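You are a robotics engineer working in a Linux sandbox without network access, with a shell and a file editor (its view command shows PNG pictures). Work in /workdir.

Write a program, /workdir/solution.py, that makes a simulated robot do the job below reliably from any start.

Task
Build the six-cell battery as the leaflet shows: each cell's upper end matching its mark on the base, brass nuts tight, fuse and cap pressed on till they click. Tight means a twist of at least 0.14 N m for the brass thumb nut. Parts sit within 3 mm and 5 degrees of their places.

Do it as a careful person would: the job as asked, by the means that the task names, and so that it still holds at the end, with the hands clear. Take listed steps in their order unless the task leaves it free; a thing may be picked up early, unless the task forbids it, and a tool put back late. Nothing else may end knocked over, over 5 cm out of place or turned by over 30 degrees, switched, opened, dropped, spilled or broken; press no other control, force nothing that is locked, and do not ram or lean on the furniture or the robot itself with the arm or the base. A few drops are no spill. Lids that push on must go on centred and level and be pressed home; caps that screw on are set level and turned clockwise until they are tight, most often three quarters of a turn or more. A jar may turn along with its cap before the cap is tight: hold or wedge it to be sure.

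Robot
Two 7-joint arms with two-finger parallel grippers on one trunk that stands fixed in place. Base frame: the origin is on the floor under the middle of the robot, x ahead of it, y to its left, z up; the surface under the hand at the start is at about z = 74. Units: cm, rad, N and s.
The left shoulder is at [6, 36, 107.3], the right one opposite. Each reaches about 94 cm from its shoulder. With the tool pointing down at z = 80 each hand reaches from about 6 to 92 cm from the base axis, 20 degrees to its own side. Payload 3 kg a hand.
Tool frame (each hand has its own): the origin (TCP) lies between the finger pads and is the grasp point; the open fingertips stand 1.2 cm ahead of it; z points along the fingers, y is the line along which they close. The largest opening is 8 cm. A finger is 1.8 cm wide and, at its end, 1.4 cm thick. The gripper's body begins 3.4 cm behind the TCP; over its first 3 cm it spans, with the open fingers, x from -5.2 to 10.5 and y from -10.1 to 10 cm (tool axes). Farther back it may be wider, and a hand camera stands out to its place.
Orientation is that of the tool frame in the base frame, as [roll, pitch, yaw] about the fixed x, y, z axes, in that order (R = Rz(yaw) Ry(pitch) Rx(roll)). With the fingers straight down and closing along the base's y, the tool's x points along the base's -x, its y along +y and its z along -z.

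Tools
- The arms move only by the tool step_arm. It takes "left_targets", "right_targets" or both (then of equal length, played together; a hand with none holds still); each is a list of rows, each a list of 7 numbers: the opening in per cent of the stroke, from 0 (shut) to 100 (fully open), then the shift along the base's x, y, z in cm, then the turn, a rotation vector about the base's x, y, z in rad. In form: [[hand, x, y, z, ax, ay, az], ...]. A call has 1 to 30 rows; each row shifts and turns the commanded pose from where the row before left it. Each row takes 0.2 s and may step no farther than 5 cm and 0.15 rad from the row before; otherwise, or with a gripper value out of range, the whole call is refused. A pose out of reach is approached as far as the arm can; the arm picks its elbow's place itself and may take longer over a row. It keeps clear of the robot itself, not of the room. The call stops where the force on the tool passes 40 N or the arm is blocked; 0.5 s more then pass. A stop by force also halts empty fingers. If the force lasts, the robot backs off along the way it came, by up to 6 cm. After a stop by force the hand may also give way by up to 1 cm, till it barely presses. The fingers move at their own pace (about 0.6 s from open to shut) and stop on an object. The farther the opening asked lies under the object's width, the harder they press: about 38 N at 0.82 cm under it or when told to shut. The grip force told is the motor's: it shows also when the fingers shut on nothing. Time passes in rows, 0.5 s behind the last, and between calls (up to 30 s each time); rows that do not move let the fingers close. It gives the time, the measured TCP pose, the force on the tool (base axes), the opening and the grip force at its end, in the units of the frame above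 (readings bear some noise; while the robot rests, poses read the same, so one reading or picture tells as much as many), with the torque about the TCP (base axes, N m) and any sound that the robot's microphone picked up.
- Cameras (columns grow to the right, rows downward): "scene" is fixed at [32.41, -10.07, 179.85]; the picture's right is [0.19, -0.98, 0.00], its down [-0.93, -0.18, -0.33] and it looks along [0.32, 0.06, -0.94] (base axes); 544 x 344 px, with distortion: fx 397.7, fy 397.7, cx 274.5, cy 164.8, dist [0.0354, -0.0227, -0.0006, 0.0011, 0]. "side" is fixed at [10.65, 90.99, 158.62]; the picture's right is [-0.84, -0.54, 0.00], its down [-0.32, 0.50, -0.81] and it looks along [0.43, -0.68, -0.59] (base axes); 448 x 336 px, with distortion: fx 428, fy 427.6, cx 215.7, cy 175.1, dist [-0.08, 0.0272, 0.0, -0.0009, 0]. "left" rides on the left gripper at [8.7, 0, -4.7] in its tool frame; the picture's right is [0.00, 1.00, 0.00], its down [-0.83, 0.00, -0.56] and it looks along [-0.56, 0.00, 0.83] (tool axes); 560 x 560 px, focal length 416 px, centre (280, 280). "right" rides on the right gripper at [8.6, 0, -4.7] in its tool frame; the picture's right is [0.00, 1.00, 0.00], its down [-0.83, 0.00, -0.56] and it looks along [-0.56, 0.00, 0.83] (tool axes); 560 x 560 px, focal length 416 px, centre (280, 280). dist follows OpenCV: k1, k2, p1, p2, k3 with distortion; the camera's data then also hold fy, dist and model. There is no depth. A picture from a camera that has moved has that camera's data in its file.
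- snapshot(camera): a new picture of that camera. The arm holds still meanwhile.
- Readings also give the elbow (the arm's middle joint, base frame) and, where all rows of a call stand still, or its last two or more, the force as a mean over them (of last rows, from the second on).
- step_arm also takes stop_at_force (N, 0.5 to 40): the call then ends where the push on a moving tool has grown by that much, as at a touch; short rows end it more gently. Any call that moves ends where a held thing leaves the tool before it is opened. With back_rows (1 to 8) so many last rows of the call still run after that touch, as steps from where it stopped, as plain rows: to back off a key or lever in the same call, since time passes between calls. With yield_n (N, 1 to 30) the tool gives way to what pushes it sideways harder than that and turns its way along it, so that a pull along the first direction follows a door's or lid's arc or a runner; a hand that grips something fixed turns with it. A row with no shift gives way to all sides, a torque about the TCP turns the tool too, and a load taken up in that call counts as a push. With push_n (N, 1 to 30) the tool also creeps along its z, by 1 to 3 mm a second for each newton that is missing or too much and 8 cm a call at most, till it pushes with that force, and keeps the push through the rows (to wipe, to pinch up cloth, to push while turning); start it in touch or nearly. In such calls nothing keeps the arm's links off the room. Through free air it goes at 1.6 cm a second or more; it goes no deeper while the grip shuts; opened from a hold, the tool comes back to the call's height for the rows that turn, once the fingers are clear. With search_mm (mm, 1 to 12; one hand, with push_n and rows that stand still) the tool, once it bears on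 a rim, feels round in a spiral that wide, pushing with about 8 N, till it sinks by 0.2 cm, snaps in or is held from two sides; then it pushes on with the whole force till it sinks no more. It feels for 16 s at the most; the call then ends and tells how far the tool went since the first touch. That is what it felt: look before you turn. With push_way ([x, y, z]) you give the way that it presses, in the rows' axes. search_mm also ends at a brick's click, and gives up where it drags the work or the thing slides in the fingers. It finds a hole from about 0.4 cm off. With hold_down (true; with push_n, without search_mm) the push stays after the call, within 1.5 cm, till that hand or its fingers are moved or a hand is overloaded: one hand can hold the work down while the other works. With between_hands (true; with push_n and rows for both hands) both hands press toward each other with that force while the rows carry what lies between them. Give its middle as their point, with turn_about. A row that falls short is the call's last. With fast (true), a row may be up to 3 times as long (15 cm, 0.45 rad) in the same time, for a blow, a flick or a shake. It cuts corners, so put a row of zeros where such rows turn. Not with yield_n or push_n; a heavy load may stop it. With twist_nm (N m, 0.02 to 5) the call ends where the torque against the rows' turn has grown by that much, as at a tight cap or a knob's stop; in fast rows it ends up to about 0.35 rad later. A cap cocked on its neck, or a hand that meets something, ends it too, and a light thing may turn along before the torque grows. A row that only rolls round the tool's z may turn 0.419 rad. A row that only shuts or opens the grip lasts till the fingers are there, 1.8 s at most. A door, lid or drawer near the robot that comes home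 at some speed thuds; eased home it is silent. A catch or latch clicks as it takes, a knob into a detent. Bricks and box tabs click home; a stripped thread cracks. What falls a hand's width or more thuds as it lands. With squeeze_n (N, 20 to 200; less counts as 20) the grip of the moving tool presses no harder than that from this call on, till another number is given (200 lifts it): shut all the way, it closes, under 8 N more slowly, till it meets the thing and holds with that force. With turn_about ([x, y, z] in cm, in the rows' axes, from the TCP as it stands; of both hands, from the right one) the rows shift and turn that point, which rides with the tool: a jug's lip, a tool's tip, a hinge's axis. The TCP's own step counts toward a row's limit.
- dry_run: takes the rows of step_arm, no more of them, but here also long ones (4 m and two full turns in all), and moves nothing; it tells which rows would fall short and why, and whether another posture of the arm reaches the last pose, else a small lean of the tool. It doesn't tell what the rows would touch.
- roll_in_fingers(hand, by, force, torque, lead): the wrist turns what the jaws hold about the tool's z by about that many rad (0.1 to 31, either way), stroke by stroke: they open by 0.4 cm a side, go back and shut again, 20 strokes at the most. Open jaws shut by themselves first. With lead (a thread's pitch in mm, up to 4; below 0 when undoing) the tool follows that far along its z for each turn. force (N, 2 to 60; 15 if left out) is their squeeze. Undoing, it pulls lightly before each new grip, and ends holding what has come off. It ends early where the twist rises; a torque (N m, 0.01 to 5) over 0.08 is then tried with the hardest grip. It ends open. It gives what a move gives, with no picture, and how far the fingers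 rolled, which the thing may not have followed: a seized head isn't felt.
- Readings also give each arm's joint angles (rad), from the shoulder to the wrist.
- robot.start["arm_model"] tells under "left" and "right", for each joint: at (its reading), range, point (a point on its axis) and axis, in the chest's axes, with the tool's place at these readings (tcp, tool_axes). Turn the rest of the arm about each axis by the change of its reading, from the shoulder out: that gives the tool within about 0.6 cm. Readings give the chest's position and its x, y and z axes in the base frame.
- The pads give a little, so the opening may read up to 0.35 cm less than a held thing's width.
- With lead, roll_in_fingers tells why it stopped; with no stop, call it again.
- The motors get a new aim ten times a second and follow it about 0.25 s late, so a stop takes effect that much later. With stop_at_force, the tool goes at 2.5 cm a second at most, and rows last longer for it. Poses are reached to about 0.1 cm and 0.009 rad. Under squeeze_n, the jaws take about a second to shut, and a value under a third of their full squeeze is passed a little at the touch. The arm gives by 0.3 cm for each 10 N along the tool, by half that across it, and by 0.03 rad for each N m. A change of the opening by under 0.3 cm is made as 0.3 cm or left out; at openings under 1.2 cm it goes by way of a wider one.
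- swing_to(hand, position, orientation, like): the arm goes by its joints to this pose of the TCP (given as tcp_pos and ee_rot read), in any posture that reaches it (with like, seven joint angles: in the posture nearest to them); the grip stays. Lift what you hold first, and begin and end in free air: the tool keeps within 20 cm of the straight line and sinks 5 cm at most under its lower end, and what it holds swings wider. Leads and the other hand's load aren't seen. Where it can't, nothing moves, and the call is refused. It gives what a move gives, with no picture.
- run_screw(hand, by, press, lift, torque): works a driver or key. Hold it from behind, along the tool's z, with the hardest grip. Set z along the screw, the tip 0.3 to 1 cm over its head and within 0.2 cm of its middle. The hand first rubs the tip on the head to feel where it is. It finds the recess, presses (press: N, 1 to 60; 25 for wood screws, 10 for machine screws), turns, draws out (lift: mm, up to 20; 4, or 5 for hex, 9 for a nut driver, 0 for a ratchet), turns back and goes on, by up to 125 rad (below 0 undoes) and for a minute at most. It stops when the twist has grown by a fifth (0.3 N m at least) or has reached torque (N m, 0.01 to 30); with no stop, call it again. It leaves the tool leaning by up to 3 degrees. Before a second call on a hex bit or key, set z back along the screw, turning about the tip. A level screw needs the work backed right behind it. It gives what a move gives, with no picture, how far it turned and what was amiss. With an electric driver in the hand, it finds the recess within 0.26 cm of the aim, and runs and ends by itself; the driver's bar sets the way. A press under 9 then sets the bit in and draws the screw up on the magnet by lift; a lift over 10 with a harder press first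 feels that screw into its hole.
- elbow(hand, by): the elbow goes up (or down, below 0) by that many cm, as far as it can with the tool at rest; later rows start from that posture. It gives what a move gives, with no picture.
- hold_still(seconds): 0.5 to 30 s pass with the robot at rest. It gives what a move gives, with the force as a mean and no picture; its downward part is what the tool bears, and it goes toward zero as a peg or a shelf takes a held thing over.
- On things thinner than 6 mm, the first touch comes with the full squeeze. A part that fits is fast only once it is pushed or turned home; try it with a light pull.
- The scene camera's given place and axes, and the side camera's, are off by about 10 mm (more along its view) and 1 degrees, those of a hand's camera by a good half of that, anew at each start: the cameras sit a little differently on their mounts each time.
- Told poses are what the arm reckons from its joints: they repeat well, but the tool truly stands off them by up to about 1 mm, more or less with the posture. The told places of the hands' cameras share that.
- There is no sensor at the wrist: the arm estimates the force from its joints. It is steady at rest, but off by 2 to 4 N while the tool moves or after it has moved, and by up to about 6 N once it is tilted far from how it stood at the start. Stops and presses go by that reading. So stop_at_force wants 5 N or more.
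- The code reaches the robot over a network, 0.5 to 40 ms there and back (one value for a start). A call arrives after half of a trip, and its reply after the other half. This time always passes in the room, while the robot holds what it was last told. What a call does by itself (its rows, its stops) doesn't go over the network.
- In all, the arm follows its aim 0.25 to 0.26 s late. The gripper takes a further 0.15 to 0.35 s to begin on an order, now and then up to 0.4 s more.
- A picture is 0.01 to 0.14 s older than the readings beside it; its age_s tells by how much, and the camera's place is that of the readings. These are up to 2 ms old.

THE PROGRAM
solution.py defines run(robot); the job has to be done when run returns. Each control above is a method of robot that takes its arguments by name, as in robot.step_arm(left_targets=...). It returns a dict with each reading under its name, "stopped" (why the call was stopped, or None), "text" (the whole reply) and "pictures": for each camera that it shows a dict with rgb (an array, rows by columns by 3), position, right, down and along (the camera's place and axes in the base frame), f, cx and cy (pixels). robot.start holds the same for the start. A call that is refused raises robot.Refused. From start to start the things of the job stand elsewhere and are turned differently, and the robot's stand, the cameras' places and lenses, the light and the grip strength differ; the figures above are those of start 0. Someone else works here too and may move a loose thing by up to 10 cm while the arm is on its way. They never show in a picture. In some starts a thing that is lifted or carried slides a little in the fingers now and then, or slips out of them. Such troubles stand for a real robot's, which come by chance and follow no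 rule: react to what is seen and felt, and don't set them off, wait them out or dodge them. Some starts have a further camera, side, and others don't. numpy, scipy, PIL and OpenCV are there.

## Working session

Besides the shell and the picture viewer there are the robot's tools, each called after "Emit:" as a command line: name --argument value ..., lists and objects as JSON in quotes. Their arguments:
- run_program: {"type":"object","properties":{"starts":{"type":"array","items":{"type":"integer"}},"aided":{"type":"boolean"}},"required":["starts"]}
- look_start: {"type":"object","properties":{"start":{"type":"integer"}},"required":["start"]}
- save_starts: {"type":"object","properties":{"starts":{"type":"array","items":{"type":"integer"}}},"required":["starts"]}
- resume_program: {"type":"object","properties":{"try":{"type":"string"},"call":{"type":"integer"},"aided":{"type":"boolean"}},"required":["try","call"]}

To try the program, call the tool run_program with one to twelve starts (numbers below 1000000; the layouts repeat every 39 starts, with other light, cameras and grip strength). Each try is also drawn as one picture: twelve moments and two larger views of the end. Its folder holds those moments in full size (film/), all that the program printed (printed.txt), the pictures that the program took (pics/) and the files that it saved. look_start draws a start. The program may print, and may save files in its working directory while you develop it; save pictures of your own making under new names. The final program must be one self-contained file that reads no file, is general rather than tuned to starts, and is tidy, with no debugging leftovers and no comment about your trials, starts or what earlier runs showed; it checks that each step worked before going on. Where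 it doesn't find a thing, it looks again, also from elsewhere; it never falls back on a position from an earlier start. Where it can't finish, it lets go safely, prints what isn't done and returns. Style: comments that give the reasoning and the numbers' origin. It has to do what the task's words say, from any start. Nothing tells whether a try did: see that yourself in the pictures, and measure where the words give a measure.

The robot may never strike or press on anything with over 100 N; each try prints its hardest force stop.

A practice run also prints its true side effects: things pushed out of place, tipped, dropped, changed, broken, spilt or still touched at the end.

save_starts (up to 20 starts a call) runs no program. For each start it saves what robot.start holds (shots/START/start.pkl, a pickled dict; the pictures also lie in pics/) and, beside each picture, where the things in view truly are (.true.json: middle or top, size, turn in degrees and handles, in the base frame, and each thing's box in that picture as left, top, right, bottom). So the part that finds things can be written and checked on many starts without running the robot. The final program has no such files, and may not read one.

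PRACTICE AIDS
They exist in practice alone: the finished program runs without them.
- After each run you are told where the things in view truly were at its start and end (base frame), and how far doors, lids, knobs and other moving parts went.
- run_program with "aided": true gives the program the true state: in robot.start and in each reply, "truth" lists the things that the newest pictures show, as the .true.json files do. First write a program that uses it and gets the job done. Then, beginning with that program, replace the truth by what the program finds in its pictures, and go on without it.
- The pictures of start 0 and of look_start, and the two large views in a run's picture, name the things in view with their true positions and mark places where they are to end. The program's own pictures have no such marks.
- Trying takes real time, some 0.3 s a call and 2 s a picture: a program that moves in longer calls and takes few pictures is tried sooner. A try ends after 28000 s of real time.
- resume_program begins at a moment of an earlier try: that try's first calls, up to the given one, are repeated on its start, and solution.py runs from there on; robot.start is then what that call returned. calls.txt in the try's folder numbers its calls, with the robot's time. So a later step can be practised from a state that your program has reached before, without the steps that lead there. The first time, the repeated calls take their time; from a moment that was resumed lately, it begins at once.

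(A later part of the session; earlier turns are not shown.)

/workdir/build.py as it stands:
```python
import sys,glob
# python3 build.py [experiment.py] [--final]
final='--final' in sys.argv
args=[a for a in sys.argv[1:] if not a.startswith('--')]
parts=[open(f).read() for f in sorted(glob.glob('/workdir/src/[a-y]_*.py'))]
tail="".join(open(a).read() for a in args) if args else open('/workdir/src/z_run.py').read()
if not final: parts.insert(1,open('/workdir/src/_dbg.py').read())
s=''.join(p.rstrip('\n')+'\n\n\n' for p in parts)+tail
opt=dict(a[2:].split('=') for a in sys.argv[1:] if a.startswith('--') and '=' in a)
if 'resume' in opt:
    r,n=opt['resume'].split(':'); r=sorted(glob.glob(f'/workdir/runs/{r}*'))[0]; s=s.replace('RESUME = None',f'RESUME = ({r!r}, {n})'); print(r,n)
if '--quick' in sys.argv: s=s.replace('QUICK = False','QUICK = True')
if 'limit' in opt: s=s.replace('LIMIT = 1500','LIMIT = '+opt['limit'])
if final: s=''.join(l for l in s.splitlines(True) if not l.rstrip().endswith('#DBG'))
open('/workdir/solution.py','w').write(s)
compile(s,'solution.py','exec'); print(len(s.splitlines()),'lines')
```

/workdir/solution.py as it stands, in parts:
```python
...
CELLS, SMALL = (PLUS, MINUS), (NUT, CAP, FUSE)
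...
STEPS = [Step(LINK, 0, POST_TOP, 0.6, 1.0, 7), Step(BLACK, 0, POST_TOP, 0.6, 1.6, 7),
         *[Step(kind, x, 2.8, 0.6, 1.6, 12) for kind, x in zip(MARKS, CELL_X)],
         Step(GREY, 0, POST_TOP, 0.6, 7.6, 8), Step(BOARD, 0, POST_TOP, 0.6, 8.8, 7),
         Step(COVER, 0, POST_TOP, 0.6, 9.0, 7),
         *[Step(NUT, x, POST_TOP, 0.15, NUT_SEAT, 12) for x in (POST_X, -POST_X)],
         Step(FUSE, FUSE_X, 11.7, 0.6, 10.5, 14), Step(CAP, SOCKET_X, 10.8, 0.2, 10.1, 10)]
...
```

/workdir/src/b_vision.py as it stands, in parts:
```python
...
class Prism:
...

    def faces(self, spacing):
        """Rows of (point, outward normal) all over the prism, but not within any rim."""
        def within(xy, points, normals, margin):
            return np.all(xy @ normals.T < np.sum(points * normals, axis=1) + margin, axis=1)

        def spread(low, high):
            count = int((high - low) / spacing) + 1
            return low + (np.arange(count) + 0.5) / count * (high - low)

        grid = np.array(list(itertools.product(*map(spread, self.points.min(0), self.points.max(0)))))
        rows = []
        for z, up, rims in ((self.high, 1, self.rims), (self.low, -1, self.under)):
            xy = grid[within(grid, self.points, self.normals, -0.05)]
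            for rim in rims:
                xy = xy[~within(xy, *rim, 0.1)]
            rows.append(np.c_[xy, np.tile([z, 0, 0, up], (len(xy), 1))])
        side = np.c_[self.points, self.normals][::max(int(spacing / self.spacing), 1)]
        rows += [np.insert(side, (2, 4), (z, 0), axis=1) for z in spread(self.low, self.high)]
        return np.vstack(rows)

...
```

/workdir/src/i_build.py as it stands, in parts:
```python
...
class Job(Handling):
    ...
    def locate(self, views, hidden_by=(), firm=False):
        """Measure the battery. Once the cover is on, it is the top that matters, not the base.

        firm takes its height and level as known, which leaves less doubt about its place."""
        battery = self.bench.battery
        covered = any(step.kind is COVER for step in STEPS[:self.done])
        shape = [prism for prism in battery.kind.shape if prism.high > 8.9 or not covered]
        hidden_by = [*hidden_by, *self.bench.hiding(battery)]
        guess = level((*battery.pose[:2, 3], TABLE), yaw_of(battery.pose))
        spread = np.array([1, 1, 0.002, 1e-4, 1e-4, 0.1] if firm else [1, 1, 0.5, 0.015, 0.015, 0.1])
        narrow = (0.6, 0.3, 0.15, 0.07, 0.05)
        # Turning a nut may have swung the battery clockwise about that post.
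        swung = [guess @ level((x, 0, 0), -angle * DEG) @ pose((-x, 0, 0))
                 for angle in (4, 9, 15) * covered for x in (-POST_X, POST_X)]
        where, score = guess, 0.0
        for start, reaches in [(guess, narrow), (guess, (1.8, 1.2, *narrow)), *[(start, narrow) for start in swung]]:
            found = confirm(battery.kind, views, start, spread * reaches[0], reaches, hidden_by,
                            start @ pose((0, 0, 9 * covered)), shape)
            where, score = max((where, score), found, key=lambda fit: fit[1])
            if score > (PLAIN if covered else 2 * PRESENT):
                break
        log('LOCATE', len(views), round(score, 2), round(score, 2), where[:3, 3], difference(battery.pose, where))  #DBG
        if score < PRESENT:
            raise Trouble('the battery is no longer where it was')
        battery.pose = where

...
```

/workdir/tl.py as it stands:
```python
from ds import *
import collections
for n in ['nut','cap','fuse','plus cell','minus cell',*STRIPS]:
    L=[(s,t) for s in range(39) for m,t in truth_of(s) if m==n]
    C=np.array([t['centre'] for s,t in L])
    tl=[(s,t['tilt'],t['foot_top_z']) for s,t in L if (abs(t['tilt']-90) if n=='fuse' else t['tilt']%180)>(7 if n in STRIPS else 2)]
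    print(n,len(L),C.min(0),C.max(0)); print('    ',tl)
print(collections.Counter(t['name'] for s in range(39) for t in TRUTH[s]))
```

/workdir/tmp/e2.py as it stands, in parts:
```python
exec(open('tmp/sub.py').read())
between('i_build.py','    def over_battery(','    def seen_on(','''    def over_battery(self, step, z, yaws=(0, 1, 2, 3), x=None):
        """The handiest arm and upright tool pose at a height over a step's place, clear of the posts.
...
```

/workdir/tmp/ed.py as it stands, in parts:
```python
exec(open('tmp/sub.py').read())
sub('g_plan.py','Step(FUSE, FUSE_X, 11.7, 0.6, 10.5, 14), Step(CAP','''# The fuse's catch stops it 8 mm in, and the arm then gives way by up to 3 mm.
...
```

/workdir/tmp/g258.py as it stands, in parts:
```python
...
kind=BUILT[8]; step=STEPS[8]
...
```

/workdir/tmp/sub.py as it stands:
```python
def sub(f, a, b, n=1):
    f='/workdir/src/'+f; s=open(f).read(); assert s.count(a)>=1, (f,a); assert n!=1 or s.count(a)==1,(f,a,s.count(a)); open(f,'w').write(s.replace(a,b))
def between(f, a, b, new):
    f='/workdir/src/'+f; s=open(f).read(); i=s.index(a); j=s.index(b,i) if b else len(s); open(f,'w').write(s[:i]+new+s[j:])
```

```bash
cd /workdir && cat > tmp/e58.py <<'EOF'
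exec(open('tmp/sub.py').read())
sub('b_vision.py', '''    def faces(self, spacing):
        """Rows of (point, outward normal) all over''', '''    def unpainted(self):
        """A copy whose edges are not looked for, but which still hides what is behind it."""
        other = copy.copy(self)
        other.paint = None
        return other

    def faces(self, spacing):
        """Rows of (point, outward normal) all over''')
sub('i_build.py', '''        shape = [prism for prism in battery.kind.shape if prism.high > 8.9 or not covered]
''', '''        # Cells lean in their pockets, and their edges would tilt the fit by that.
        cells = [prism for step in STEPS if step.kind in CELLS for prism in step.shape]
        shape = [prism.unpainted() if prism in cells else prism
                 for prism in battery.kind.shape if prism.high > 8.9 or not covered]
''')
EOF
python3 tmp/e58.py && grep -n "self.locate(" src/*.py && grep -n "^PRESENT\|^PLAIN\|PRESENT, " src/*.py && python3 build.py --final && python3 tmp/unused.py; awk 'length>120' solution.py; wc -l solution.py; export PYTHONPATH=$PYTHONPATH:/workdir; timeout 500 python3 tmp/g258.py | tail -26
```

```text
src/i_build.py:78:            self.locate(views, firm=step.kind in SMALL)
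src/i_build.py:85:            self.locate([*views, self.measure_load(arm)], firm=step.kind in SMALL)
src/i_build.py:135:        self.locate(views, Part(kind, step.place(battery.pose, step.seat)).solids(), kind in (FUSE, CAP))
src/d_find.py:89:PRESENT, PLAIN = 0.22, 0.6
2475 lines
unused def run
2475 solution.py
37 [ 45.585 -32.019 113.443] 39 [ 45.515 -17.993 113.465] 41 [ 45.536  -4.011 113.427] 43 [ 43.139  -4.002 107.648] 46 [ 43.16  -17.982 107.679] 48 [ 43.151 -32.016 107.639] 50 [ 52.751 -32.009 108.852] 52 [ 52.759 -17.94  108.848] 55 [ 52.826  -4.069 108.946] 57 [ 68.723  -3.968 108.783] 59 [ 68.732 -18.041 108.842] 62 [ 68.769 -32.08  108.899] 88 [69.463  3.309 98.775] 90 [69.403  3.748 98.861] 93 [70.983  2.392 92.881] 95 [68.509 -2.21  93.845] 97 [55.775 -3.487 97.202] 100 [55.3    9.986 97.208] 102 [67.678  9.296 93.828] 175 [ 49.013 -34.738 109.439] 177 [ 48.985 -20.752 109.499] 179 [ 49.057  -6.865 109.472] 
CAL 0.8506934198878725 [69.896  3.803 74.001] [-0.262  0.026  0.673  0.003 -0.006  0.001]
      no cells 0.66 [68.565 -0.092 74.094] [ 0.052 -0.268 -0.   ] feet [-8.29   0.161 10.876  8.11   0.121 10.751]
784 bat 0.66 [68.535 -0.115 74.134] [-0.305  0.345 -0.001] feet [-8.231  0.088 10.903  8.167  0.042 10.648]
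      no cells 0.69 [68.581 -0.099 74.035] [0.042 0.1   0.   ] feet [-8.395  0.15  10.932  8.005  0.116 10.869]
804 bat 0.62 [68.57  -0.119 74.127] [-0.289  0.3   -0.001] feet [-8.348  0.129 10.894  8.051  0.098 10.727]
      no cells 0.65 [68.598 -0.092 74.081] [ 0.078 -0.256 -0.   ] feet [-8.257  0.053 10.895  8.143  0.089 10.726]
818 bat 0.62 [68.558 -0.108 74.12 ] [-0.331  0.467 -0.001] feet [-8.179 -0.016 10.93   8.218 -0.013 10.612]
      no cells 0.70 [68.567 -0.06  74.036] [ 0.203 -0.253 -0.   ] feet [-8.28   0.058 10.836  8.12   0.116 10.804]
852 bat 0.65 [68.541 -0.091 74.091] [-0.347  0.475 -0.002] feet [-8.19  -0.043 10.876  8.208  0.023 10.657]
      no cells 0.67 [68.586 -0.087 74.056] [ 0.129 -0.271 -0.   ] feet [-8.304 -0.038 10.796  8.096  0.058 10.714]
872 bat 0.66 [68.555 -0.106 74.095] [-0.299  0.504 -0.001] feet [-8.224 -0.136 10.836  8.174 -0.048 10.598]
      no cells 0.69 [68.582 -0.119 74.094] [ 0.239 -0.208 -0.   ] feet [-8.378  0.177 10.822  8.022  0.274 10.83 ]
891 bat 0.67 [68.546 -0.129 74.114] [-0.166  0.418 -0.001] feet [-8.299  0.13  10.876  8.1    0.181 10.741]
      no cells 0.68 [68.58  -0.058 74.032] [-0.02  -0.189 -0.   ] feet [-8.247  0.073 10.875  8.152  0.107 10.799]
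926 bat 0.62 [68.558 -0.075 74.132] [-0.343  0.162 -0.   ] feet [-8.197  0.046 10.829  8.202  0.061 10.646]
      no cells 0.66 [68.565 -0.09  74.102] [0.058 0.066 0.   ] feet [-8.391  0.127 10.874  8.009  0.067 10.799]
942 bat 0.66 [68.55  -0.109 74.168] [-0.202  0.308 -0.001] feet [-8.356  0.103 10.851  8.043  0.042 10.692]
      no cells 0.68 [68.59  -0.085 74.102] [ 0.102 -0.317 -0.   ] feet [-8.189  0.245 10.835  8.211  0.18  10.743]
957 bat 0.65 [68.572 -0.106 74.122] [-0.289  0.502 -0.001] feet [-8.115  0.104 10.89   8.284  0.069 10.649]
      no cells 0.67 [68.595 -0.06  73.982] [0.137 0.072 0.   ] feet [-8.313  0.147 10.96   8.086  0.045 10.872]
993 bat 0.60 [68.57  -0.083 74.095] [-0.215  0.299 -0.001] feet [-8.266  0.144 10.904  8.133  0.025 10.706]
      no cells 0.68 [68.592 -0.109 74.096] [ 0.05  -0.295 -0.   ] feet [-8.423  0.028 10.832  7.976  0.104 10.776]
1012 bat 0.65 [68.546 -0.123 74.115] [-0.361  0.478 -0.002] feet [-8.345 -0.038 10.89   8.054 -0.007 10.683]
      no cells 0.63 [68.557 -0.115 74.018] [0.084 0.238 0.   ] feet [-8.199 -0.041  9.786  8.201  0.005  9.684]
1031 bat 0.61 [68.552 -0.134 74.118] [-0.142  0.366 -0.001] feet [-8.177 -0.061  9.721  8.222 -0.002  9.549]
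```

```bash
cd /workdir && cp solution.py old/final_3.py && rm -rf old/src_final3 && cp -r src old/src_final3 && diff old/final_2.py solution.py
```

```text
249a250,255
>     def unpainted(self):
>         """A copy whose edges are not looked for, but which still hides what is behind it."""
>         other = copy.copy(self)
>         other.paint = None
>         return other
> 
1334c1340,1341
<          Step(FUSE, FUSE_X, 11.7, 0.6, 10.5, 14), Step(CAP, SOCKET_X, 10.8, 0.2, 10.1, 10)]
---
>          # The fuse's catch stops it 8 mm in, and the arm then gives way by up to 3 mm.
>          Step(FUSE, FUSE_X, 11.7, 0.3, 10.5, 14), Step(CAP, SOCKET_X, 10.8, 0.2, 10.1, 10)]
2044c2051,2054
<         shape = [prism for prism in battery.kind.shape if prism.high > 8.9 or not covered]
---
>         # Cells lean in their pockets, and their edges would tilt the fit by that.
>         cells = [prism for step in STEPS if step.kind in CELLS for prism in step.shape]
>         shape = [prism.unpainted() if prism in cells else prism
>                  for prism in battery.kind.shape if prism.high > 8.9 or not covered]
```

Emit:
run_program --starts '[263,264,265,266,267,268,269,270,271,272,273,274]'

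```text
start 263: the program ran to its end; ended at 1375 s after 1113 calls; force stops 0; side effects: none; picture: runs/058_start263/film.png
truly, at the start (base frame, cm): battery base middle [66.6, 12.4, 79.4], turned 8.0 degrees; link strip middle [57.7, 31.8, 75.7], turned -92.0 degrees; black cell holder middle [40.8, 19.4, 74.6], turned 57.0 degrees; grey cell holder middle [39.2, 38.3, 74.6], turned -52.0 degrees; contact board middle [73.4, 34.1, 76.2], turned -118.0 degrees; battery cover middle [63.7, 31.6, 75.9], turned -92.0 degrees; lithium cell middle [55.9, 1.9, 77.5], turned 127.0 degrees; lithium cell middle [68.1, -12.6, 78.1], turned -98.0 degrees; lithium cell middle [74.2, 0.2, 77.5], turned -123.0 degrees; lithium cell middle [74.0, -8.2, 78.1], turned -98.0 degrees; lithium cell middle [48.7, 5.0, 77.5], turned 81.0 degrees; lithium cell middle [67.4, -17.8, 78.1], turned -98.0 degrees; brass thumb nut middle [42.6, -0.7, 74.6], turned 125.0 degrees; brass thumb nut middle [63.3, 1.5, 74.6], turned -124.0 degrees; purple fuse middle [38.9, -11.5, 74.4], turned 75.0 degrees; red socket cap middle [41.7, 4.8, 74.8], turned -138.0 degrees
truly, at the end (base frame, cm): battery base middle [53.9, 13.4, 79.4], turned -8.0 degrees; link strip middle [53.9, 13.5, 75.3], turned 172.0 degrees; black cell holder middle [53.8, 13.5, 76.2], turned -8.0 degrees; grey cell holder middle [53.8, 13.4, 82.2], turned -7.0 degrees; contact board middle [53.9, 13.4, 83.8], turned -8.0 degrees; battery cover middle [53.8, 13.4, 83.5], turned -8.0 degrees; lithium cell middle [47.9, 14.2, 79.1], turned -166.0 degrees; lithium cell middle [59.8, 12.7, 79.1], turned -166.0 degrees; lithium cell middle [57.4, 13.0, 79.1], turned -56.0 degrees; lithium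 cell middle [55.0, 13.3, 79.1], turned -166.0 degrees; lithium cell middle [52.6, 13.6, 79.1], turned 180.0 degrees; lithium cell middle [50.3, 13.9, 79.1], turned -166.0 degrees; brass thumb nut middle [62.0, 12.3, 84.6], turned -178.0 degrees; brass thumb nut middle [45.7, 14.5, 84.6], turned -53.0 degrees; purple fuse middle [57.1, 13.0, 84.9], turned 172.0 degrees; red socket cap middle [49.9, 14.0, 84.9], turned -8.0 degrees
The battery is built.

start 264: the program ran to its end; ended at 2822 s after 2327 calls; force stops 0; side effects: none; picture: runs/058_start264/film.png
truly, at the start (base frame, cm): battery base middle [46.6, 9.7, 79.4], turned 55.0 degrees; link strip middle [75.1, 10.1, 74.3], turned 53.0 degrees; black cell holder middle [75.2, 32.2, 76.0], turned -90.0 degrees; grey cell holder middle [51.8, 37.4, 75.0], turned 125.0 degrees; contact board middle [81.2, 32.2, 76.4], turned -90.0 degrees; battery cover middle [69.2, 32.2, 75.9], turned -90.0 degrees; lithium cell middle [82.4, -11.4, 77.5], turned 162.0 degrees; lithium cell middle [72.9, -10.5, 78.1], turned -90.0 degrees; lithium cell middle [74.1, -26.1, 77.5], turned -73.0 degrees; lithium cell middle [78.1, -5.3, 78.1], turned -90.0 degrees; lithium cell middle [63.8, 12.6, 77.5], turned -139.0 degrees; lithium cell middle [72.9, -15.7, 78.1], turned -90.0 degrees; brass thumb nut middle [48.3, -11.6, 74.6], turned 108.0 degrees; brass thumb nut middle [84.5, 3.0, 74.6], turned -151.0 degrees; purple fuse middle [50.6, -3.8, 74.4], turned 38.0 degrees; red socket cap middle [58.3, -4.1, 75.4], turned 0.0 degrees
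truly, at the end (base frame, cm): battery base middle [44.2, 7.2, 79.4], turned 30.0 degrees; link strip middle [44.1, 7.2, 75.3], turned 30.0 degrees; black cell holder middle [44.1, 7.2, 76.2], turned -150.0 degrees; grey cell holder middle [44.1, 7.2, 82.2], turned 30.0 degrees; contact board middle [44.1, 7.2, 83.8], turned 30.0 degrees; battery cover middle [44.1, 7.2, 83.5], turned 30.0 degrees; lithium cell middle [47.2, 9.0, 79.1], turned 41.0 degrees; lithium cell middle [45.1, 7.8, 79.1], turned -118.0 degrees; lithium cell middle [43.1, 6.6, 79.1], turned -65.0 degrees; lithium cell middle [49.3, 10.2, 79.1], turned -93.0 degrees; lithium cell middle [38.9, 4.2, 79.1], turned 159.0 degrees; lithium cell middle [41.0, 5.4, 79.1], turned -117.0 degrees; brass thumb nut middle [51.2, 11.4, 84.6], turned 132.0 degrees; brass thumb nut middle [37.1, 3.1, 84.6], turned 172.0 degrees; purple fuse middle [46.9, 8.9, 84.9], turned 30.0 degrees; red socket cap middle [40.6, 5.2, 84.9], turned 30.0 degrees
Looking again, as the plus cell could not be made out in the fingers.
Looking again, as the plus cell could not be made out in the fingers.
Looking again, as the plus cell could not be made out in the fingers.
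Looking again, as the plus cell slipped out of the fingers.
Looking again, as the plus cell slipped out of the fingers.
Looking again, as the minus cell could not be made out in the fingers.
Looking again, as the minus cell could not be made out in the fingers.
Looking again, as the minus cell could not be made out in the fingers.
Looking again, as the minus cell could not be made out in the fingers.
Looking again, as the minus cell slipped out of the fingers.
Looking again, as the minus cell could not be made out in the fingers.
Looking again, as the minus cell could not be made out in the fingers.
Looking again, as the minus cell could not be made out in the fingers.
Looking again, as the minus cell could not be made out in the fingers.
Looking again, as the nut is not where it was.
Looking again, as the nut is not where it was.
Looking again, as the nut is not where it was.
Looking again, as the fuse slipped out of the fingers.
The battery is built.

start 265: the program ran to its end; ended at 1336 s after 1185 calls; force stops 0; side effects: none; picture: runs/058_start265/film.png
truly, at the start (base frame, cm): battery base middle [66.9, 5.7, 79.4], turned -90.0 degrees; link strip middle [63.2, 27.2, 75.7], turned -90.0 degrees; black cell holder middle [75.2, 27.2, 76.0], turned -90.0 degrees; grey cell holder middle [48.4, 10.3, 74.6], turned -20.0 degrees; contact board middle [81.2, 27.2, 76.4], turned -90.0 degrees; battery cover middle [51.0, 28.4, 74.5], turned 91.0 degrees; lithium cell middle [50.1, -9.3, 77.5], turned 84.0 degrees; lithium cell middle [74.4, -14.1, 78.1], turned -105.0 degrees; lithium cell middle [75.4, 11.7, 77.5], turned -65.0 degrees; lithium cell middle [80.8, -10.4, 78.1], turned -105.0 degrees; lithium cell middle [80.0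, 4.5, 77.5], turned 100.0 degrees; lithium cell middle [73.1, -19.1, 78.1], turned -105.0 degrees; brass thumb nut middle [77.6, -0.5, 74.6], turned -169.0 degrees; brass thumb nut middle [47.8, 2.8, 74.6], turned 18.0 degrees; purple fuse middle [54.6, -1.6, 74.4], turned -50.0 degrees; red socket cap middle [73.4, 5.8, 74.8], turned 170.0 degrees
truly, at the end (base frame, cm): battery base middle [65.9, 5.7, 79.4], turned -110.0 degrees; link strip middle [66.0, 5.7, 75.3], turned -110.0 degrees; black cell holder middle [66.0, 5.7, 76.2], turned -110.0 degrees; grey cell holder middle [65.9, 5.7, 82.2], turned -110.0 degrees; contact board middle [65.9, 5.7, 83.8], turned -110.0 degrees; battery cover middle [66.0, 5.7, 83.5], turned -110.0 degrees; lithium cell middle [66.4, 6.8, 79.1], turned 79.0 degrees; lithium cell middle [65.6, 4.5, 79.1], turned -95.0 degrees; lithium cell middle [64.8, 2.2, 79.1], turned -84.0 degrees; lithium cell middle [64.0, 0.0, 79.1], turned -95.0 degrees; lithium cell middle [68.0, 11.3, 79.1], turned 36.0 degrees; lithium cell middle [67.2, 9.0, 79.1], turned -95.0 degrees; brass thumb nut middle [68.7, 13.4, 84.6], turned 146.0 degrees; brass thumb nut middle [63.1, -2.1, 84.6], turned 47.0 degrees; purple fuse middle [64.9, 2.7, 84.9], turned 70.0 degrees; red socket cap middle [67.3, 9.5, 84.9], turned -110.0 degrees
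Looking again, as the fuse is no longer where it was.
The battery is built.

start 266: the program ran to its end; ended at 1718 s after 1457 calls; force stops 0; side effects: none; picture: runs/058_start266/film.png
truly, at the start (base frame, cm): battery base middle [58.9, 4.8, 79.4], turned -102.0 degrees; link strip middle [57.1, 26.3, 75.7], turned -88.0 degrees; black cell holder middle [69.0, 26.7, 76.0], turned -88.0 degrees; grey cell holder middle [39.2, 17.0, 74.6], turned -8.0 degrees; contact board middle [75.5, 32.2, 76.3], turned -103.0 degrees; battery cover middle [62.8, 32.1, 75.8], turned 99.0 degrees; lithium cell middle [67.2, -7.8, 77.5], turned -179.0 degrees; lithium cell middle [70.2, -18.8, 78.1], turned -90.0 degrees; lithium cell middle [68.2, -29.6, 77.5], turned -92.0 degrees; lithium cell middle [75.4, -13.6, 78.1], turned -90.0 degrees; lithium cell middle [66.7, 9.4, 77.5], turned -66.0 degrees; lithium cell middle [70.2, -24.0, 78.1], turned -90.0 degrees; brass thumb nut middle [57.8, -29.1, 74.8], turned -80.0 degrees; brass thumb nut middle [43.3, 1.0, 74.6], turned 177.0 degrees; purple fuse middle [44.3, -17.5, 74.4], turned 150.0 degrees; red socket cap middle [48.2, 2.9, 74.8], turned -25.0 degrees
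truly, at the end (base frame, cm): battery base middle [58.6, 1.1, 79.4], turned -137.0 degrees; link strip middle [58.6, 1.1, 75.3], turned -137.0 degrees; black cell holder middle [58.6, 1.1, 76.2], turned -138.0 degrees; grey cell holder middle [58.6, 1.1, 82.2], turned -137.0 degrees; contact board middle [58.6, 1.1, 83.8], turned -137.0 degrees; battery cover middle [58.5, 1.1, 83.5], turned -137.0 degrees; lithium cell middle [59.5, 1.9, 79.1], turned 138.0 degrees; lithium cell middle [57.7, 0.3, 79.1], turned -107.0 degrees; lithium cell middle [63.0, 5.1, 79.1], turned -95.0 degrees; lithium cell middle [54.1, -3.0, 79.1], turned -107.0 degrees; lithium cell middle [55.9, -1.4, 79.1], turned -128.0 degrees; lithium cell middle [61.2, 3.5, 79.1], turned -105.0 degrees; brass thumb nut middle [64.6, 6.7, 84.6], turned -109.0 degrees; brass thumb nut middle [52.6, -4.4, 84.6], turned -67.0 degrees; purple fuse middle [56.2, -1.0, 84.9], turned 43.0 degrees; red socket cap middle [61.5, 3.8, 84.9], turned -138.0 degrees
Looking again, as the fingers did not get hold of the link strip.
Looking again, as the fingers met something beside the nut.
Looking again, as the nut is not where it was.
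Looking again, as the nut is not where it was.
Looking again, as the nut is not where it was.
The battery is built.

start 267: the program ran to its end; ended at 1186 s after 1028 calls; force stops 0; side effects: none; picture: runs/058_start267/film.png
truly, at the start (base frame, cm): battery base middle [63.0, 0.0, 79.4], turned -90.0 degrees; link strip middle [45.3, -3.0, 74.3], turned 9.0 degrees; black cell holder middle [69.2, 6.1, 75.3], turned -92.0 degrees; grey cell holder middle [44.5, 18.3, 75.0], turned 15.0 degrees; contact board middle [75.7, 22.2, 76.4], turned -89.0 degrees; battery cover middle [53.8, 27.5, 75.7], turned -167.0 degrees; lithium cell middle [53.4, 2.8, 77.5], turned 159.0 degrees; lithium cell middle [71.3, -19.3, 78.1], turned -86.0 degrees; lithium cell middle [74.1, -7.1, 77.5], turned -179.0 degrees; lithium cell middle [76.1, -13.7, 78.1], turned -86.0 degrees; lithium cell middle [74.3, -1.3, 77.5], turned 169.0 degrees; lithium cell middle [71.6, -24.5, 78.1], turned -86.0 degrees; brass thumb nut middle [68.4, -32.1, 74.6], turned -142.0 degrees; brass thumb nut middle [39.0, -17.0, 74.6], turned 111.0 degrees; purple fuse middle [45.6, -17.2, 74.4], turned -168.0 degrees; red socket cap middle [41.8, -29.1, 74.8], turned -20.0 degrees
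truly, at the end (base frame, cm): battery base middle [62.6, 0.1, 79.4], turned -96.0 degrees; link strip middle [62.5, 0.0, 75.3], turned 84.0 degrees; black cell holder middle [62.5, 0.1, 76.2], turned -96.0 degrees; grey cell holder middle [62.5, 0.1, 82.2], turned 84.0 degrees; contact board middle [62.5, 0.1, 83.8], turned -96.0 degrees; battery cover middle [62.5, 0.1, 83.5], turned -96.0 degrees; lithium cell middle [62.7, 1.4, 79.1], turned 153.0 degrees; lithium cell middle [62.4, -1.0, 79.1], turned -63.0 degrees; lithium cell middle [63.2, 6.1, 79.1], turned -171.0 degrees; lithium cell middle [62.9, 3.8, 79.1], turned -63.0 degrees; lithium cell middle [62.1, -3.4, 79.1], turned -152.0 degrees; lithium cell middle [61.8, -5.8, 79.1], turned -63.0 degrees; brass thumb nut middle [61.6, -8.1, 84.6], turned -23.0 degrees; brass thumb nut middle [63.5, 8.2, 84.6], turned 174.0 degrees; purple fuse middle [62.2, -3.1, 84.9], turned 84.0 degrees; red socket cap middle [63.0, 4.1, 84.9], turned 83.0 degrees
The battery is built.

start 268: the program ran to its end; ended at 1371 s after 1110 calls; force stops 0; side effects: none; picture: runs/058_start268/film.png
truly, at the start (base frame, cm): battery base middle [64.3, 15.4, 79.4], turned 0.0 degrees; link strip middle [58.2, 37.2, 75.7], turned -90.0 degrees; black cell holder middle [70.2, 37.2, 76.0], turned -90.0 degrees; grey cell holder middle [46.4, 21.0, 74.6], turned 94.0 degrees; contact board middle [76.2, 37.2, 76.4], turned -90.0 degrees; battery cover middle [64.2, 37.2, 75.9], turned -90.0 degrees; lithium cell middle [55.8, 22.4, 77.5], turned 76.0 degrees; lithium cell middle [69.2, -2.6, 78.1], turned -93.0 degrees; lithium cell middle [59.5, 7.6, 77.5], turned -121.0 degrees; lithium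 cell middle [74.7, 2.3, 78.1], turned -93.0 degrees; lithium cell middle [69.1, -14.7, 77.5], turned -165.0 degrees; lithium cell middle [68.9, -7.8, 78.1], turned -93.0 degrees; brass thumb nut middle [77.2, -16.4, 74.6], turned -100.0 degrees; brass thumb nut middle [35.8, 10.4, 74.6], turned -2.0 degrees; purple fuse middle [64.6, 22.2, 74.4], turned 126.0 degrees; red socket cap middle [52.7, -5.7, 75.4], turned 41.0 degrees
truly, at the end (base frame, cm): battery base middle [42.6, 0.0, 79.4], turned 45.0 degrees; link strip middle [42.6, 0.1, 75.3], turned -135.0 degrees; black cell holder middle [42.6, 0.0, 76.2], turned -135.0 degrees; grey cell holder middle [42.6, 0.0, 82.2], turned 45.0 degrees; contact board middle [42.6, 0.0, 83.8], turned 45.0 degrees; battery cover middle [42.6, 0.0, 83.5], turned 45.0 degrees; lithium cell middle [38.4, -4.3, 79.1], turned 4.0 degrees; lithium cell middle [40.0, -2.6, 79.1], turned -151.0 degrees; lithium cell middle [45.2, 2.5, 79.1], turned -168.0 degrees; lithium cell middle [46.9, 4.2, 79.1], turned -147.0 degrees; lithium cell middle [41.7, -0.9, 79.1], turned -179.0 degrees; lithium cell middle [43.5, 0.8, 79.1], turned -123.0 degrees; brass thumb nut middle [48.4, 5.8, 84.6], turned -64.0 degrees; brass thumb nut middle [36.9, -5.8, 84.6], turned 62.0 degrees; purple fuse middle [44.9, 2.3, 84.9], turned -135.0 degrees; red socket cap middle [39.8, -2.8, 84.9], turned 45.0 degrees
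Looking again, as the link strip slipped out of the fingers.
The battery is built.

start 269: the program ran to its end; ended at 2011 s after 1694 calls; force stops 0; side effects: none; picture: runs/058_start269/film.png
truly, at the start (base frame, cm): battery base middle [74.0, -5.4, 79.4], turned -86.0 degrees; link strip middle [55.3, 9.8, 74.3], turned -98.0 degrees; black cell holder middle [80.2, 16.9, 76.0], turned -92.0 degrees; grey cell holder middle [62.2, 17.6, 76.0], turned -92.0 degrees; contact board middle [86.2, 16.7, 76.4], turned -92.0 degrees; battery cover middle [71.4, 21.2, 75.7], turned -87.0 degrees; lithium cell middle [51.3, -8.9, 77.5], turned -90.0 degrees; lithium cell middle [78.3, -26.6, 78.1], turned -94.0 degrees; lithium cell middle [83.1, -15.3, 77.5], turned -45.0 degrees; lithium cell middle [83.8, -21.7, 78.1], turned -94.0 degrees; lithium cell middle [63.8, -6.6, 77.5], turned 123.0 degrees; lithium cell middle [78.0, -31.8, 78.1], turned -94.0 degrees; brass thumb nut middle [60.7, -0.2, 74.6], turned 91.0 degrees; brass thumb nut middle [83.4, -0.7, 74.6], turned -37.0 degrees; purple fuse middle [54.0, -15.7, 75.0], turned 124.0 degrees; red socket cap middle [91.8, -34.5, 74.8], turned 107.0 degrees
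truly, at the end (base frame, cm): battery base middle [46.2, 8.1, 79.4], turned -92.0 degrees; link strip middle [46.2, 8.1, 75.3], turned -92.0 degrees; black cell holder middle [46.3, 8.1, 76.2], turned -92.0 degrees; grey cell holder middle [46.3, 8.1, 82.2], turned -92.0 degrees; contact board middle [46.3, 8.1, 83.8], turned -92.0 degrees; battery cover middle [46.3, 8.1, 83.5], turned -92.0 degrees; lithium cell middle [46.5, 14.2, 79.1], turned -78.0 degrees; lithium cell middle [46.3, 6.9, 79.1], turned -55.0 degrees; lithium cell middle [46.1, 4.5, 79.1], turned 12.0 degrees; lithium cell middle [46.0, 2.2, 79.1], turned -66.0 degrees; lithium cell middle [46.3, 9.3, 79.1], turned 136.0 degrees; lithium cell middle [46.4, 11.8, 79.1], turned -51.0 degrees; brass thumb nut middle [45.9, -0.1, 84.6], turned 112.0 degrees; brass thumb nut middle [46.6, 16.3, 84.6], turned 88.0 degrees; purple fuse middle [46.2, 4.8, 84.9], turned -92.0 degrees; red socket cap middle [46.4, 12.1, 84.9], turned -93.0 degrees
Looking again, as the link strip slipped out of the fingers.
Looking again, as the nut slipped out of the fingers.
Looking again, as the fingers met something beside the fuse.
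Looking again, as the fingers met something beside the fuse.
Looking again, as the cap slipped out of the fingers.
Looking again, as the cap is no longer where it was.
The battery is built.

start 270: the program ran to its end; ended at 1662 s after 1371 calls; force stops 0; side effects: none; picture: runs/058_start270/film.png
truly, at the start (base frame, cm): battery base middle [62.4, -1.3, 79.4], turned -95.0 degrees; link strip middle [57.1, 22.3, 75.7], turned -90.0 degrees; black cell holder middle [69.1, 22.4, 76.0], turned -90.0 degrees; grey cell holder middle [39.3, -0.4, 74.6], turned 153.0 degrees; contact board middle [75.1, 22.4, 76.4], turned -90.0 degrees; battery cover middle [63.1, 22.3, 75.9], turned -90.0 degrees; lithium cell middle [46.1, -10.5, 77.5], turned 89.0 degrees; lithium cell middle [68.6, -20.7, 78.1], turned -93.0 degrees; lithium cell middle [79.9, -24.6, 77.5], turned -46.0 degrees; lithium cell middle [74.1, -15.7, 78.1], turned -93.0 degrees; lithium cell middle [73.9, -2.3, 77.5], turned -17.0 degrees; lithium cell middle [68.3, -25.9, 78.1], turned -93.0 degrees; brass thumb nut middle [53.7, -4.9, 74.6], turned 130.0 degrees; brass thumb nut middle [51.0, 0.9, 74.6], turned -24.0 degrees; purple fuse middle [78.8, -5.7, 74.4], turned 29.0 degrees; red socket cap middle [71.4, -7.3, 74.8], turned 94.0 degrees
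truly, at the end (base frame, cm): battery base middle [62.2, -1.4, 79.4], turned -103.0 degrees; link strip middle [62.2, -1.4, 75.3], turned -103.0 degrees; black cell holder middle [62.2, -1.4, 76.2], turned -103.0 degrees; grey cell holder middle [62.2, -1.4, 82.2], turned 77.0 degrees; contact board middle [62.2, -1.4, 83.8], turned -103.0 degrees; battery cover middle [62.2, -1.4, 83.5], turned -103.0 degrees; lithium cell middle [62.5, -0.2, 79.1], turned 91.0 degrees; lithium cell middle [63.0, 2.2, 79.1], turned -75.0 degrees; lithium cell middle [63.5, 4.5, 79.1], turned -26.0 degrees; lithium cell middle [60.9, -7.2, 79.1], turned -76.0 degrees; lithium cell middle [61.4, -4.9, 79.1], turned -15.0 degrees; lithium cell middle [62.0, -2.5, 79.1], turned -75.0 degrees; brass thumb nut middle [64.1, 6.6, 84.6], turned 175.0 degrees; brass thumb nut middle [60.4, -9.4, 84.6], turned 22.0 degrees; purple fuse middle [61.5, -4.5, 84.9], turned 77.0 degrees; red socket cap middle [63.1, 2.5, 84.9], turned 76.0 degrees
Looking again, as the link strip slipped out of the fingers.
Looking again, as the link strip is no longer where it was.
Looking again, as the nut slipped out of the fingers.
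Looking again, as the fingers did not get hold of the fuse.
The battery is built.

start 271: the program ran to its end; ended at 1727 s after 1395 calls; force stops 0; side effects: none; picture: runs/058_start271/film.png
truly, at the start (base frame, cm): battery base middle [69.7, -1.8, 79.4], turned -156.0 degrees; link strip middle [53.6, 24.8, 75.7], turned 97.0 degrees; black cell holder middle [68.5, 20.0, 76.0], turned -81.0 degrees; grey cell holder middle [47.1, 18.9, 75.5], turned 82.0 degrees; contact board middle [79.4, 27.3, 75.9], turned -176.0 degrees; battery cover middle [62.6, 19.1, 75.9], turned -81.0 degrees; lithium cell middle [79.0, -15.2, 77.5], turned -165.0 degrees; lithium cell middle [66.7, -19.9, 78.1], turned -93.0 degrees; lithium cell middle [40.1, -8.5, 77.5], turned -21.0 degrees; lithium cell middle [72.2, -15.0, 78.1], turned -93.0 degrees; lithium cell middle [47.3, -18.4, 77.5], turned -53.0 degrees; lithium cell middle [66.5, -25.1, 78.1], turned -93.0 degrees; brass thumb nut middle [79.6, -24.1, 74.6], turned 103.0 degrees; brass thumb nut middle [61.0, -26.1, 75.2], turned 96.0 degrees; purple fuse middle [71.6, -38.6, 74.4], turned -61.0 degrees; red socket cap middle [50.8, -3.0, 74.8], turned -41.0 degrees
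truly, at the end (base frame, cm): battery base middle [62.5, -1.9, 79.4], turned -138.0 degrees; link strip middle [62.5, -2.0, 75.3], turned 42.0 degrees; black cell holder middle [62.5, -1.9, 76.2], turned -138.0 degrees; grey cell holder middle [62.5, -1.9, 82.2], turned 42.0 degrees; contact board middle [62.5, -1.9, 83.8], turned -138.0 degrees; battery cover middle [62.5, -1.9, 83.5], turned -138.0 degrees; lithium cell middle [66.9, 2.2, 79.1], turned -170.0 degrees; lithium cell middle [61.6, -2.7, 79.1], turned -111.0 degrees; lithium cell middle [63.4, -1.1, 79.1], turned -69.0 degrees; lithium cell middle [57.9, -5.9, 79.1], turned -110.0 degrees; lithium cell middle [59.8, -4.3, 79.1], turned -82.0 degrees; lithium cell middle [65.1, 0.5, 79.1], turned -111.0 degrees; brass thumb nut middle [68.6, 3.5, 84.6], turned -153.0 degrees; brass thumb nut middle [56.3, -7.4, 84.6], turned -156.0 degrees; purple fuse middle [60.1, -4.0, 84.9], turned 42.0 degrees; red socket cap middle [65.4, 0.8, 84.9], turned -139.0 degrees
Looking again, as the link strip slipped out of the fingers.
Looking again, as the plus cell slipped out of the fingers.
Looking again, as the nut slipped out of the fingers.
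Looking again, as the nut is not where it was.
The battery is built.

start 272: the program ran to its end; ended at 1508 s after 1244 calls; force stops 0; side effects: none; picture: runs/058_start272/film.png
truly, at the start (base frame, cm): battery base middle [59.5, -3.9, 79.4], turned 173.0 degrees; link strip middle [58.2, 22.2, 75.7], turned -90.0 degrees; black cell holder middle [50.9, 15.8, 75.7], turned -107.0 degrees; grey cell holder middle [76.4, 2.3, 74.6], turned -83.0 degrees; contact board middle [72.5, 28.6, 76.4], turned 73.0 degrees; battery cover middle [64.2, 22.2, 75.9], turned -90.0 degrees; lithium cell middle [57.3, 2.8, 77.5], turned 63.0 degrees; lithium cell middle [68.2, -16.8, 78.1], turned -94.0 degrees; lithium cell middle [43.2, -13.8, 77.5], turned -156.0 degrees; lithium cell middle [73.7, -11.9, 78.1], turned -94.0 degrees; lithium cell middle [69.4, -28.3, 77.5], turned -51.0 degrees; lithium cell middle [67.9, -22.0, 78.1], turned -94.0 degrees; brass thumb nut middle [45.0, 8.8, 74.6], turned -155.0 degrees; brass thumb nut middle [50.3, -31.3, 74.6], turned -62.0 degrees; purple fuse middle [66.2, 6.0, 74.4], turned -46.0 degrees; red socket cap middle [45.9, -8.3, 74.8], turned 134.0 degrees
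truly, at the end (base frame, cm): battery base middle [55.8, -3.0, 79.4], turned 98.0 degrees; link strip middle [55.9, -3.0, 75.3], turned -82.0 degrees; black cell holder middle [55.9, -3.0, 76.2], turned -81.0 degrees; grey cell holder middle [55.9, -3.0, 82.2], turned -82.0 degrees; contact board middle [55.9, -3.0, 83.8], turned 98.0 degrees; battery cover middle [55.9, -3.0, 83.5], turned 99.0 degrees; lithium cell middle [56.1, -4.2, 79.1], turned 87.0 degrees; lithium cell middle [55.0, 3.0, 79.1], turned -70.0 degrees; lithium cell middle [56.8, -8.9, 79.1], turned -134.0 degrees; lithium cell middle [56.4, -6.6, 79.1], turned -54.0 degrees; lithium cell middle [55.4, 0.5, 79.1], turned 2.0 degrees; lithium cell middle [55.7, -1.8, 79.1], turned -55.0 degrees; brass thumb nut middle [57.0, -11.1, 84.6], turned 146.0 degrees; brass thumb nut middle [54.6, 5.1, 84.6], turned 55.0 degrees; purple fuse middle [55.4, 0.2, 84.9], turned 98.0 degrees; red socket cap middle [56.5, -6.9, 84.9], turned 98.0 degrees
Looking again, as the fuse is not where it seemed to be.
The battery is built.

start 273: the program ran to its end; ended at 1978 s after 1566 calls; force stops 0; side effects: none; picture: runs/058_start273/film.png
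truly, at the start (base frame, cm): battery base middle [73.3, -0.9, 79.4], turned -91.0 degrees; link strip middle [57.4, -5.9, 74.3], turned -9.0 degrees; black cell holder middle [76.1, 21.7, 76.0], turned -91.0 degrees; grey cell holder middle [51.8, 17.7, 75.0], turned 26.0 degrees; contact board middle [85.0, 18.9, 75.6], turned 88.0 degrees; battery cover middle [70.1, 21.8, 75.9], turned -91.0 degrees; lithium cell middle [52.9, -26.4, 77.5], turned -140.0 degrees; lithium cell middle [85.1, -22.5, 78.1], turned -89.0 degrees; lithium cell middle [79.6, -30.8, 77.5], turned -11.0 degrees; lithium cell middle [90.3, -17.2, 78.1], turned -89.0 degrees; lithium cell middle [87.5, -37.8, 77.5], turned 35.0 degrees; lithium cell middle [85.2, -27.7, 78.1], turned -89.0 degrees; brass thumb nut middle [60.7, -19.7, 74.6], turned -132.0 degrees; brass thumb nut middle [60.4, 2.8, 74.6], turned 81.0 degrees; purple fuse middle [83.9, 3.1, 74.4], turned 160.0 degrees; red socket cap middle [64.2, 5.3, 74.8], turned 99.0 degrees
truly, at the end (base frame, cm): battery base middle [73.1, -0.5, 79.4], turned -102.0 degrees; link strip middle [73.1, -0.5, 75.3], turned -101.0 degrees; black cell holder middle [73.1, -0.5, 76.2], turned -102.0 degrees; grey cell holder middle [73.1, -0.5, 82.2], turned 78.0 degrees; contact board middle [73.1, -0.5, 83.8], turned -102.0 degrees; battery cover middle [73.1, -0.5, 83.5], turned -102.0 degrees; lithium cell middle [74.3, 5.3, 79.1], turned -136.0 degrees; lithium cell middle [72.9, -1.7, 79.1], turned -42.0 degrees; lithium cell middle [73.4, 0.7, 79.1], turned 22.0 degrees; lithium cell middle [71.9, -6.4, 79.1], turned 169.0 degrees; lithium cell middle [72.3, -4.0, 79.1], turned 77.0 degrees; lithium cell middle [73.8, 3.0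, 79.1], turned -56.0 degrees; brass thumb nut middle [71.4, -8.6, 84.6], turned -125.0 degrees; brass thumb nut middle [74.7, 7.5, 84.6], turned 119.0 degrees; purple fuse middle [72.4, -3.6, 85.0], turned 78.0 degrees; red socket cap middle [73.9, 3.4, 84.9], turned 78.0 degrees
Looking again, as the link strip slipped out of the fingers.
Looking again, as the plus cell slipped out of the fingers.
Looking again, as the plus cell is not where it seemed to be.
Looking again, as the nut is no longer where it was.
Looking again, as the nut slipped out of the fingers.
The battery is built.

start 274: the program ran to its end; ended at 1417 s after 1214 calls; force stops 0; side effects: none; picture: runs/058_start274/film.png
truly, at the start (base frame, cm): battery base middle [44.0, -0.2, 79.4], turned -173.0 degrees; link strip middle [62.4, 20.7, 75.7], turned -102.0 degrees; black cell holder middle [74.1, 14.8, 75.8], turned 73.0 degrees; grey cell holder middle [54.2, 27.4, 75.0], turned -84.0 degrees; contact board middle [78.6, 9.5, 76.4], turned -102.0 degrees; battery cover middle [68.3, 19.5, 75.9], turned -102.0 degrees; lithium cell middle [73.0, -30.3, 77.5], turned 0.0 degrees; lithium cell middle [73.8, -14.9, 78.1], turned -93.0 degrees; lithium cell middle [44.4, -13.4, 77.5], turned -10.0 degrees; lithium cell middle [79.3, -10.0, 78.1], turned -93.0 degrees; lithium cell middle [65.1, -4.8, 77.5], turned 71.0 degrees; lithium cell middle [73.5, -20.1, 78.1], turned -93.0 degrees; brass thumb nut middle [88.5, -30.6, 74.6], turned 163.0 degrees; brass thumb nut middle [49.3, -27.1, 74.6], turned 71.0 degrees; purple fuse middle [51.0, -13.1, 74.4], turned 86.0 degrees; red socket cap middle [70.7, -34.5, 74.8], turned -7.0 degrees
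truly, at the end (base frame, cm): battery base middle [43.3, -0.8, 79.4], turned 175.0 degrees; link strip middle [43.3, -0.8, 75.3], turned 175.0 degrees; black cell holder middle [43.3, -0.9, 76.2], turned 175.0 degrees; grey cell holder middle [43.3, -0.9, 82.2], turned 175.0 degrees; contact board middle [43.3, -0.9, 83.8], turned 175.0 degrees; battery cover middle [43.3, -0.9, 83.5], turned 175.0 degrees; lithium cell middle [39.7, -0.6, 79.1], turned -50.0 degrees; lithium cell middle [42.1, -0.8, 79.1], turned -158.0 degrees; lithium cell middle [44.5, -1.0, 79.1], turned -84.0 degrees; lithium cell middle [37.3, -0.4, 79.1], turned -158.0 degrees; lithium cell middle [49.2, -1.4, 79.1], turned -13.0 degrees; lithium cell middle [46.8, -1.2, 79.1], turned -158.0 degrees; brass thumb nut middle [51.4, -1.5, 84.6], turned -77.0 degrees; brass thumb nut middle [35.1, -0.1, 84.6], turned 121.0 degrees; purple fuse middle [40.1, -0.6, 84.9], turned -5.0 degrees; red socket cap middle [47.3, -1.2, 84.9], turned -5.0 degrees
Looking again, as the plus cell slipped out of the fingers.
Looking again, as the nut is no longer where it was.
Looking again, as the cap slipped out of the fingers.
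The battery is built.
```

```bash
cd /workdir; export PYTHONPATH=$PYTHONPATH:/workdir; cat tmp/tl.py; python3 tmp/tl.py 058; cat tmp/pol.py; python3 tmp/pol.py 058 grey
```

```text
# timeline of a final-build run from its pictures: one letter for each picture
import sys,glob,json,numpy as np,itertools
a=-0.5975; Rc=np.array([[np.cos(a),0,np.sin(a)],[0,1,0],[-np.sin(a),0,np.cos(a)]])@np.array([[0,-1,0],[1,0,0],[0,0,1]])
for run in sorted(glob.glob('/workdir/runs/'+sys.argv[1]+'*')):
    fs=sorted(glob.glob(run+'/pics/*.json'),key=lambda f:int(f.split('/')[-1].split('_')[0])); P=[]
    for f in fs:
        if f.split('/')[-1].startswith('000'): continue
        j=json.load(open(f)); R=np.column_stack([j[k] for k in ('right','down','along')])@Rc.T
        P.append(np.r_[np.array(j['position'])-R@np.array([8.572,0,-4.748]),R[2,2],j['position'][2]])
    P=np.array(P); z=P[:,2]
    surveys=int((P[:,4]>108).sum()/24)
    # an insertion: three pictures in a column, each lower
    ins=[k for k in range(len(P)-2) if np.ptp(P[k:k+3,:2],axis=0).max()<1.1 and 0.4<z[k]-z[k+1]<12 and z[k+1]-z[k+2]>0.1 and (k<2 or 9<np.linalg.norm(P[k-1,:2]-P[k-2,:2])<14)]
    takes=sum(1 for k in range(len(P)-1) if np.linalg.norm(P[k,:2]-P[k+1,:2])<1.7 and 0.1<z[k+1]-z[k]<1.3 and z[k]<84.5)
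    print(run[-3:],'pictures',len(P),'surveys',surveys,'insertions',len(ins),'takes',takes)
    if len(sys.argv)>2:
        ns=[f.split('/')[-1].split('_')[0] for f in fs if not f.split('/')[-1].startswith('000')]
        print(' '.join(f"{ns[k]}:{P[k,0]:.1f},{P[k,1]:.1f} {z[k+1]:.1f}>{z[k+2]:.1f} |" for k in ins))
263 pictures 301 surveys 2 insertions 17 takes 15
264 pictures 795 surveys 18 insertions 26 takes 20
265 pictures 320 surveys 2 insertions 17 takes 20
266 pictures 413 surveys 6 insertions 15 takes 17
267 pictures 282 surveys 1 insertions 18 takes 16
268 pictures 314 surveys 3 insertions 15 takes 15
269 pictures 520 surveys 9 insertions 17 takes 22
270 pictures 412 surveys 6 insertions 16 takes 17
271 pictures 412 surveys 6 insertions 15 takes 18
272 pictures 364 surveys 5 insertions 14 takes 16
273 pictures 487 surveys 9 insertions 12 takes 19
274 pictures 369 surveys 5 insertions 15 takes 17
# for final-build runs: the check picture of the sixth cell and the last check picture -> pics/a.png, pics/b.png
import sys,glob,json,cv2,numpy as np
a=-0.5975; Rc=np.array([[np.cos(a),0,np.sin(a)],[0,1,0],[-np.sin(a),0,np.cos(a)]])@np.array([[0,-1,0],[1,0,0],[0,0,1]])
A=[];B=[]
for run in sorted(glob.glob('/workdir/runs/'+sys.argv[1]+'*')):
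    fs=sorted(glob.glob(run+'/pics/*.json'),key=lambda f:int(f.split('/')[-1].split('_')[0]))[4:]
    Z=[]
    for f in fs:
        j=json.load(open(f)); R=np.column_stack([j[k] for k in ('right','down','along')])@Rc.T
        Z.append((np.array(j['position'])-R@np.array([8.572,0,-4.748]))[2] if R[2,2]<-0.999 else 0)
    Z=np.array(Z); g=[k for k in range(len(Z)-1) if abs(Z[k]-91.2)<0.3 and abs(Z[k+1]-91.2)<0.3][0]
    c=g
    def im(k):
        i=cv2.imread(fs[k][:-4]+'png'); return i
    def red(i):
        h=cv2.cvtColor(i,cv2.COLOR_BGR2HSV); return (((h[...,0]<5)|(h[...,0]>174))&(h[...,1]>120)&(h[...,2]>60)).sum()
    i=max((im(k) for k in (g,g+1)),key=red) if len(sys.argv)>2 else max((im(k) for k in (c,c+1)),key=red)
    for L,i in((A,i),(B,im(len(fs)-1))):
        i=cv2.resize(i,(400,400),interpolation=cv2.INTER_AREA); cv2.putText(i,run[-3:],(3,18),0,0.6,(0,255,255),2); L.append(i)
for L,n in((A,'a'),(B,'b')):
    L+=[L[0]*0]*(-len(L)%4); cv2.imwrite(f'/workdir/pics/{n}.png',np.vstack([np.hstack(L[k:k+4]) for k in range(0,len(L),4)]))
```

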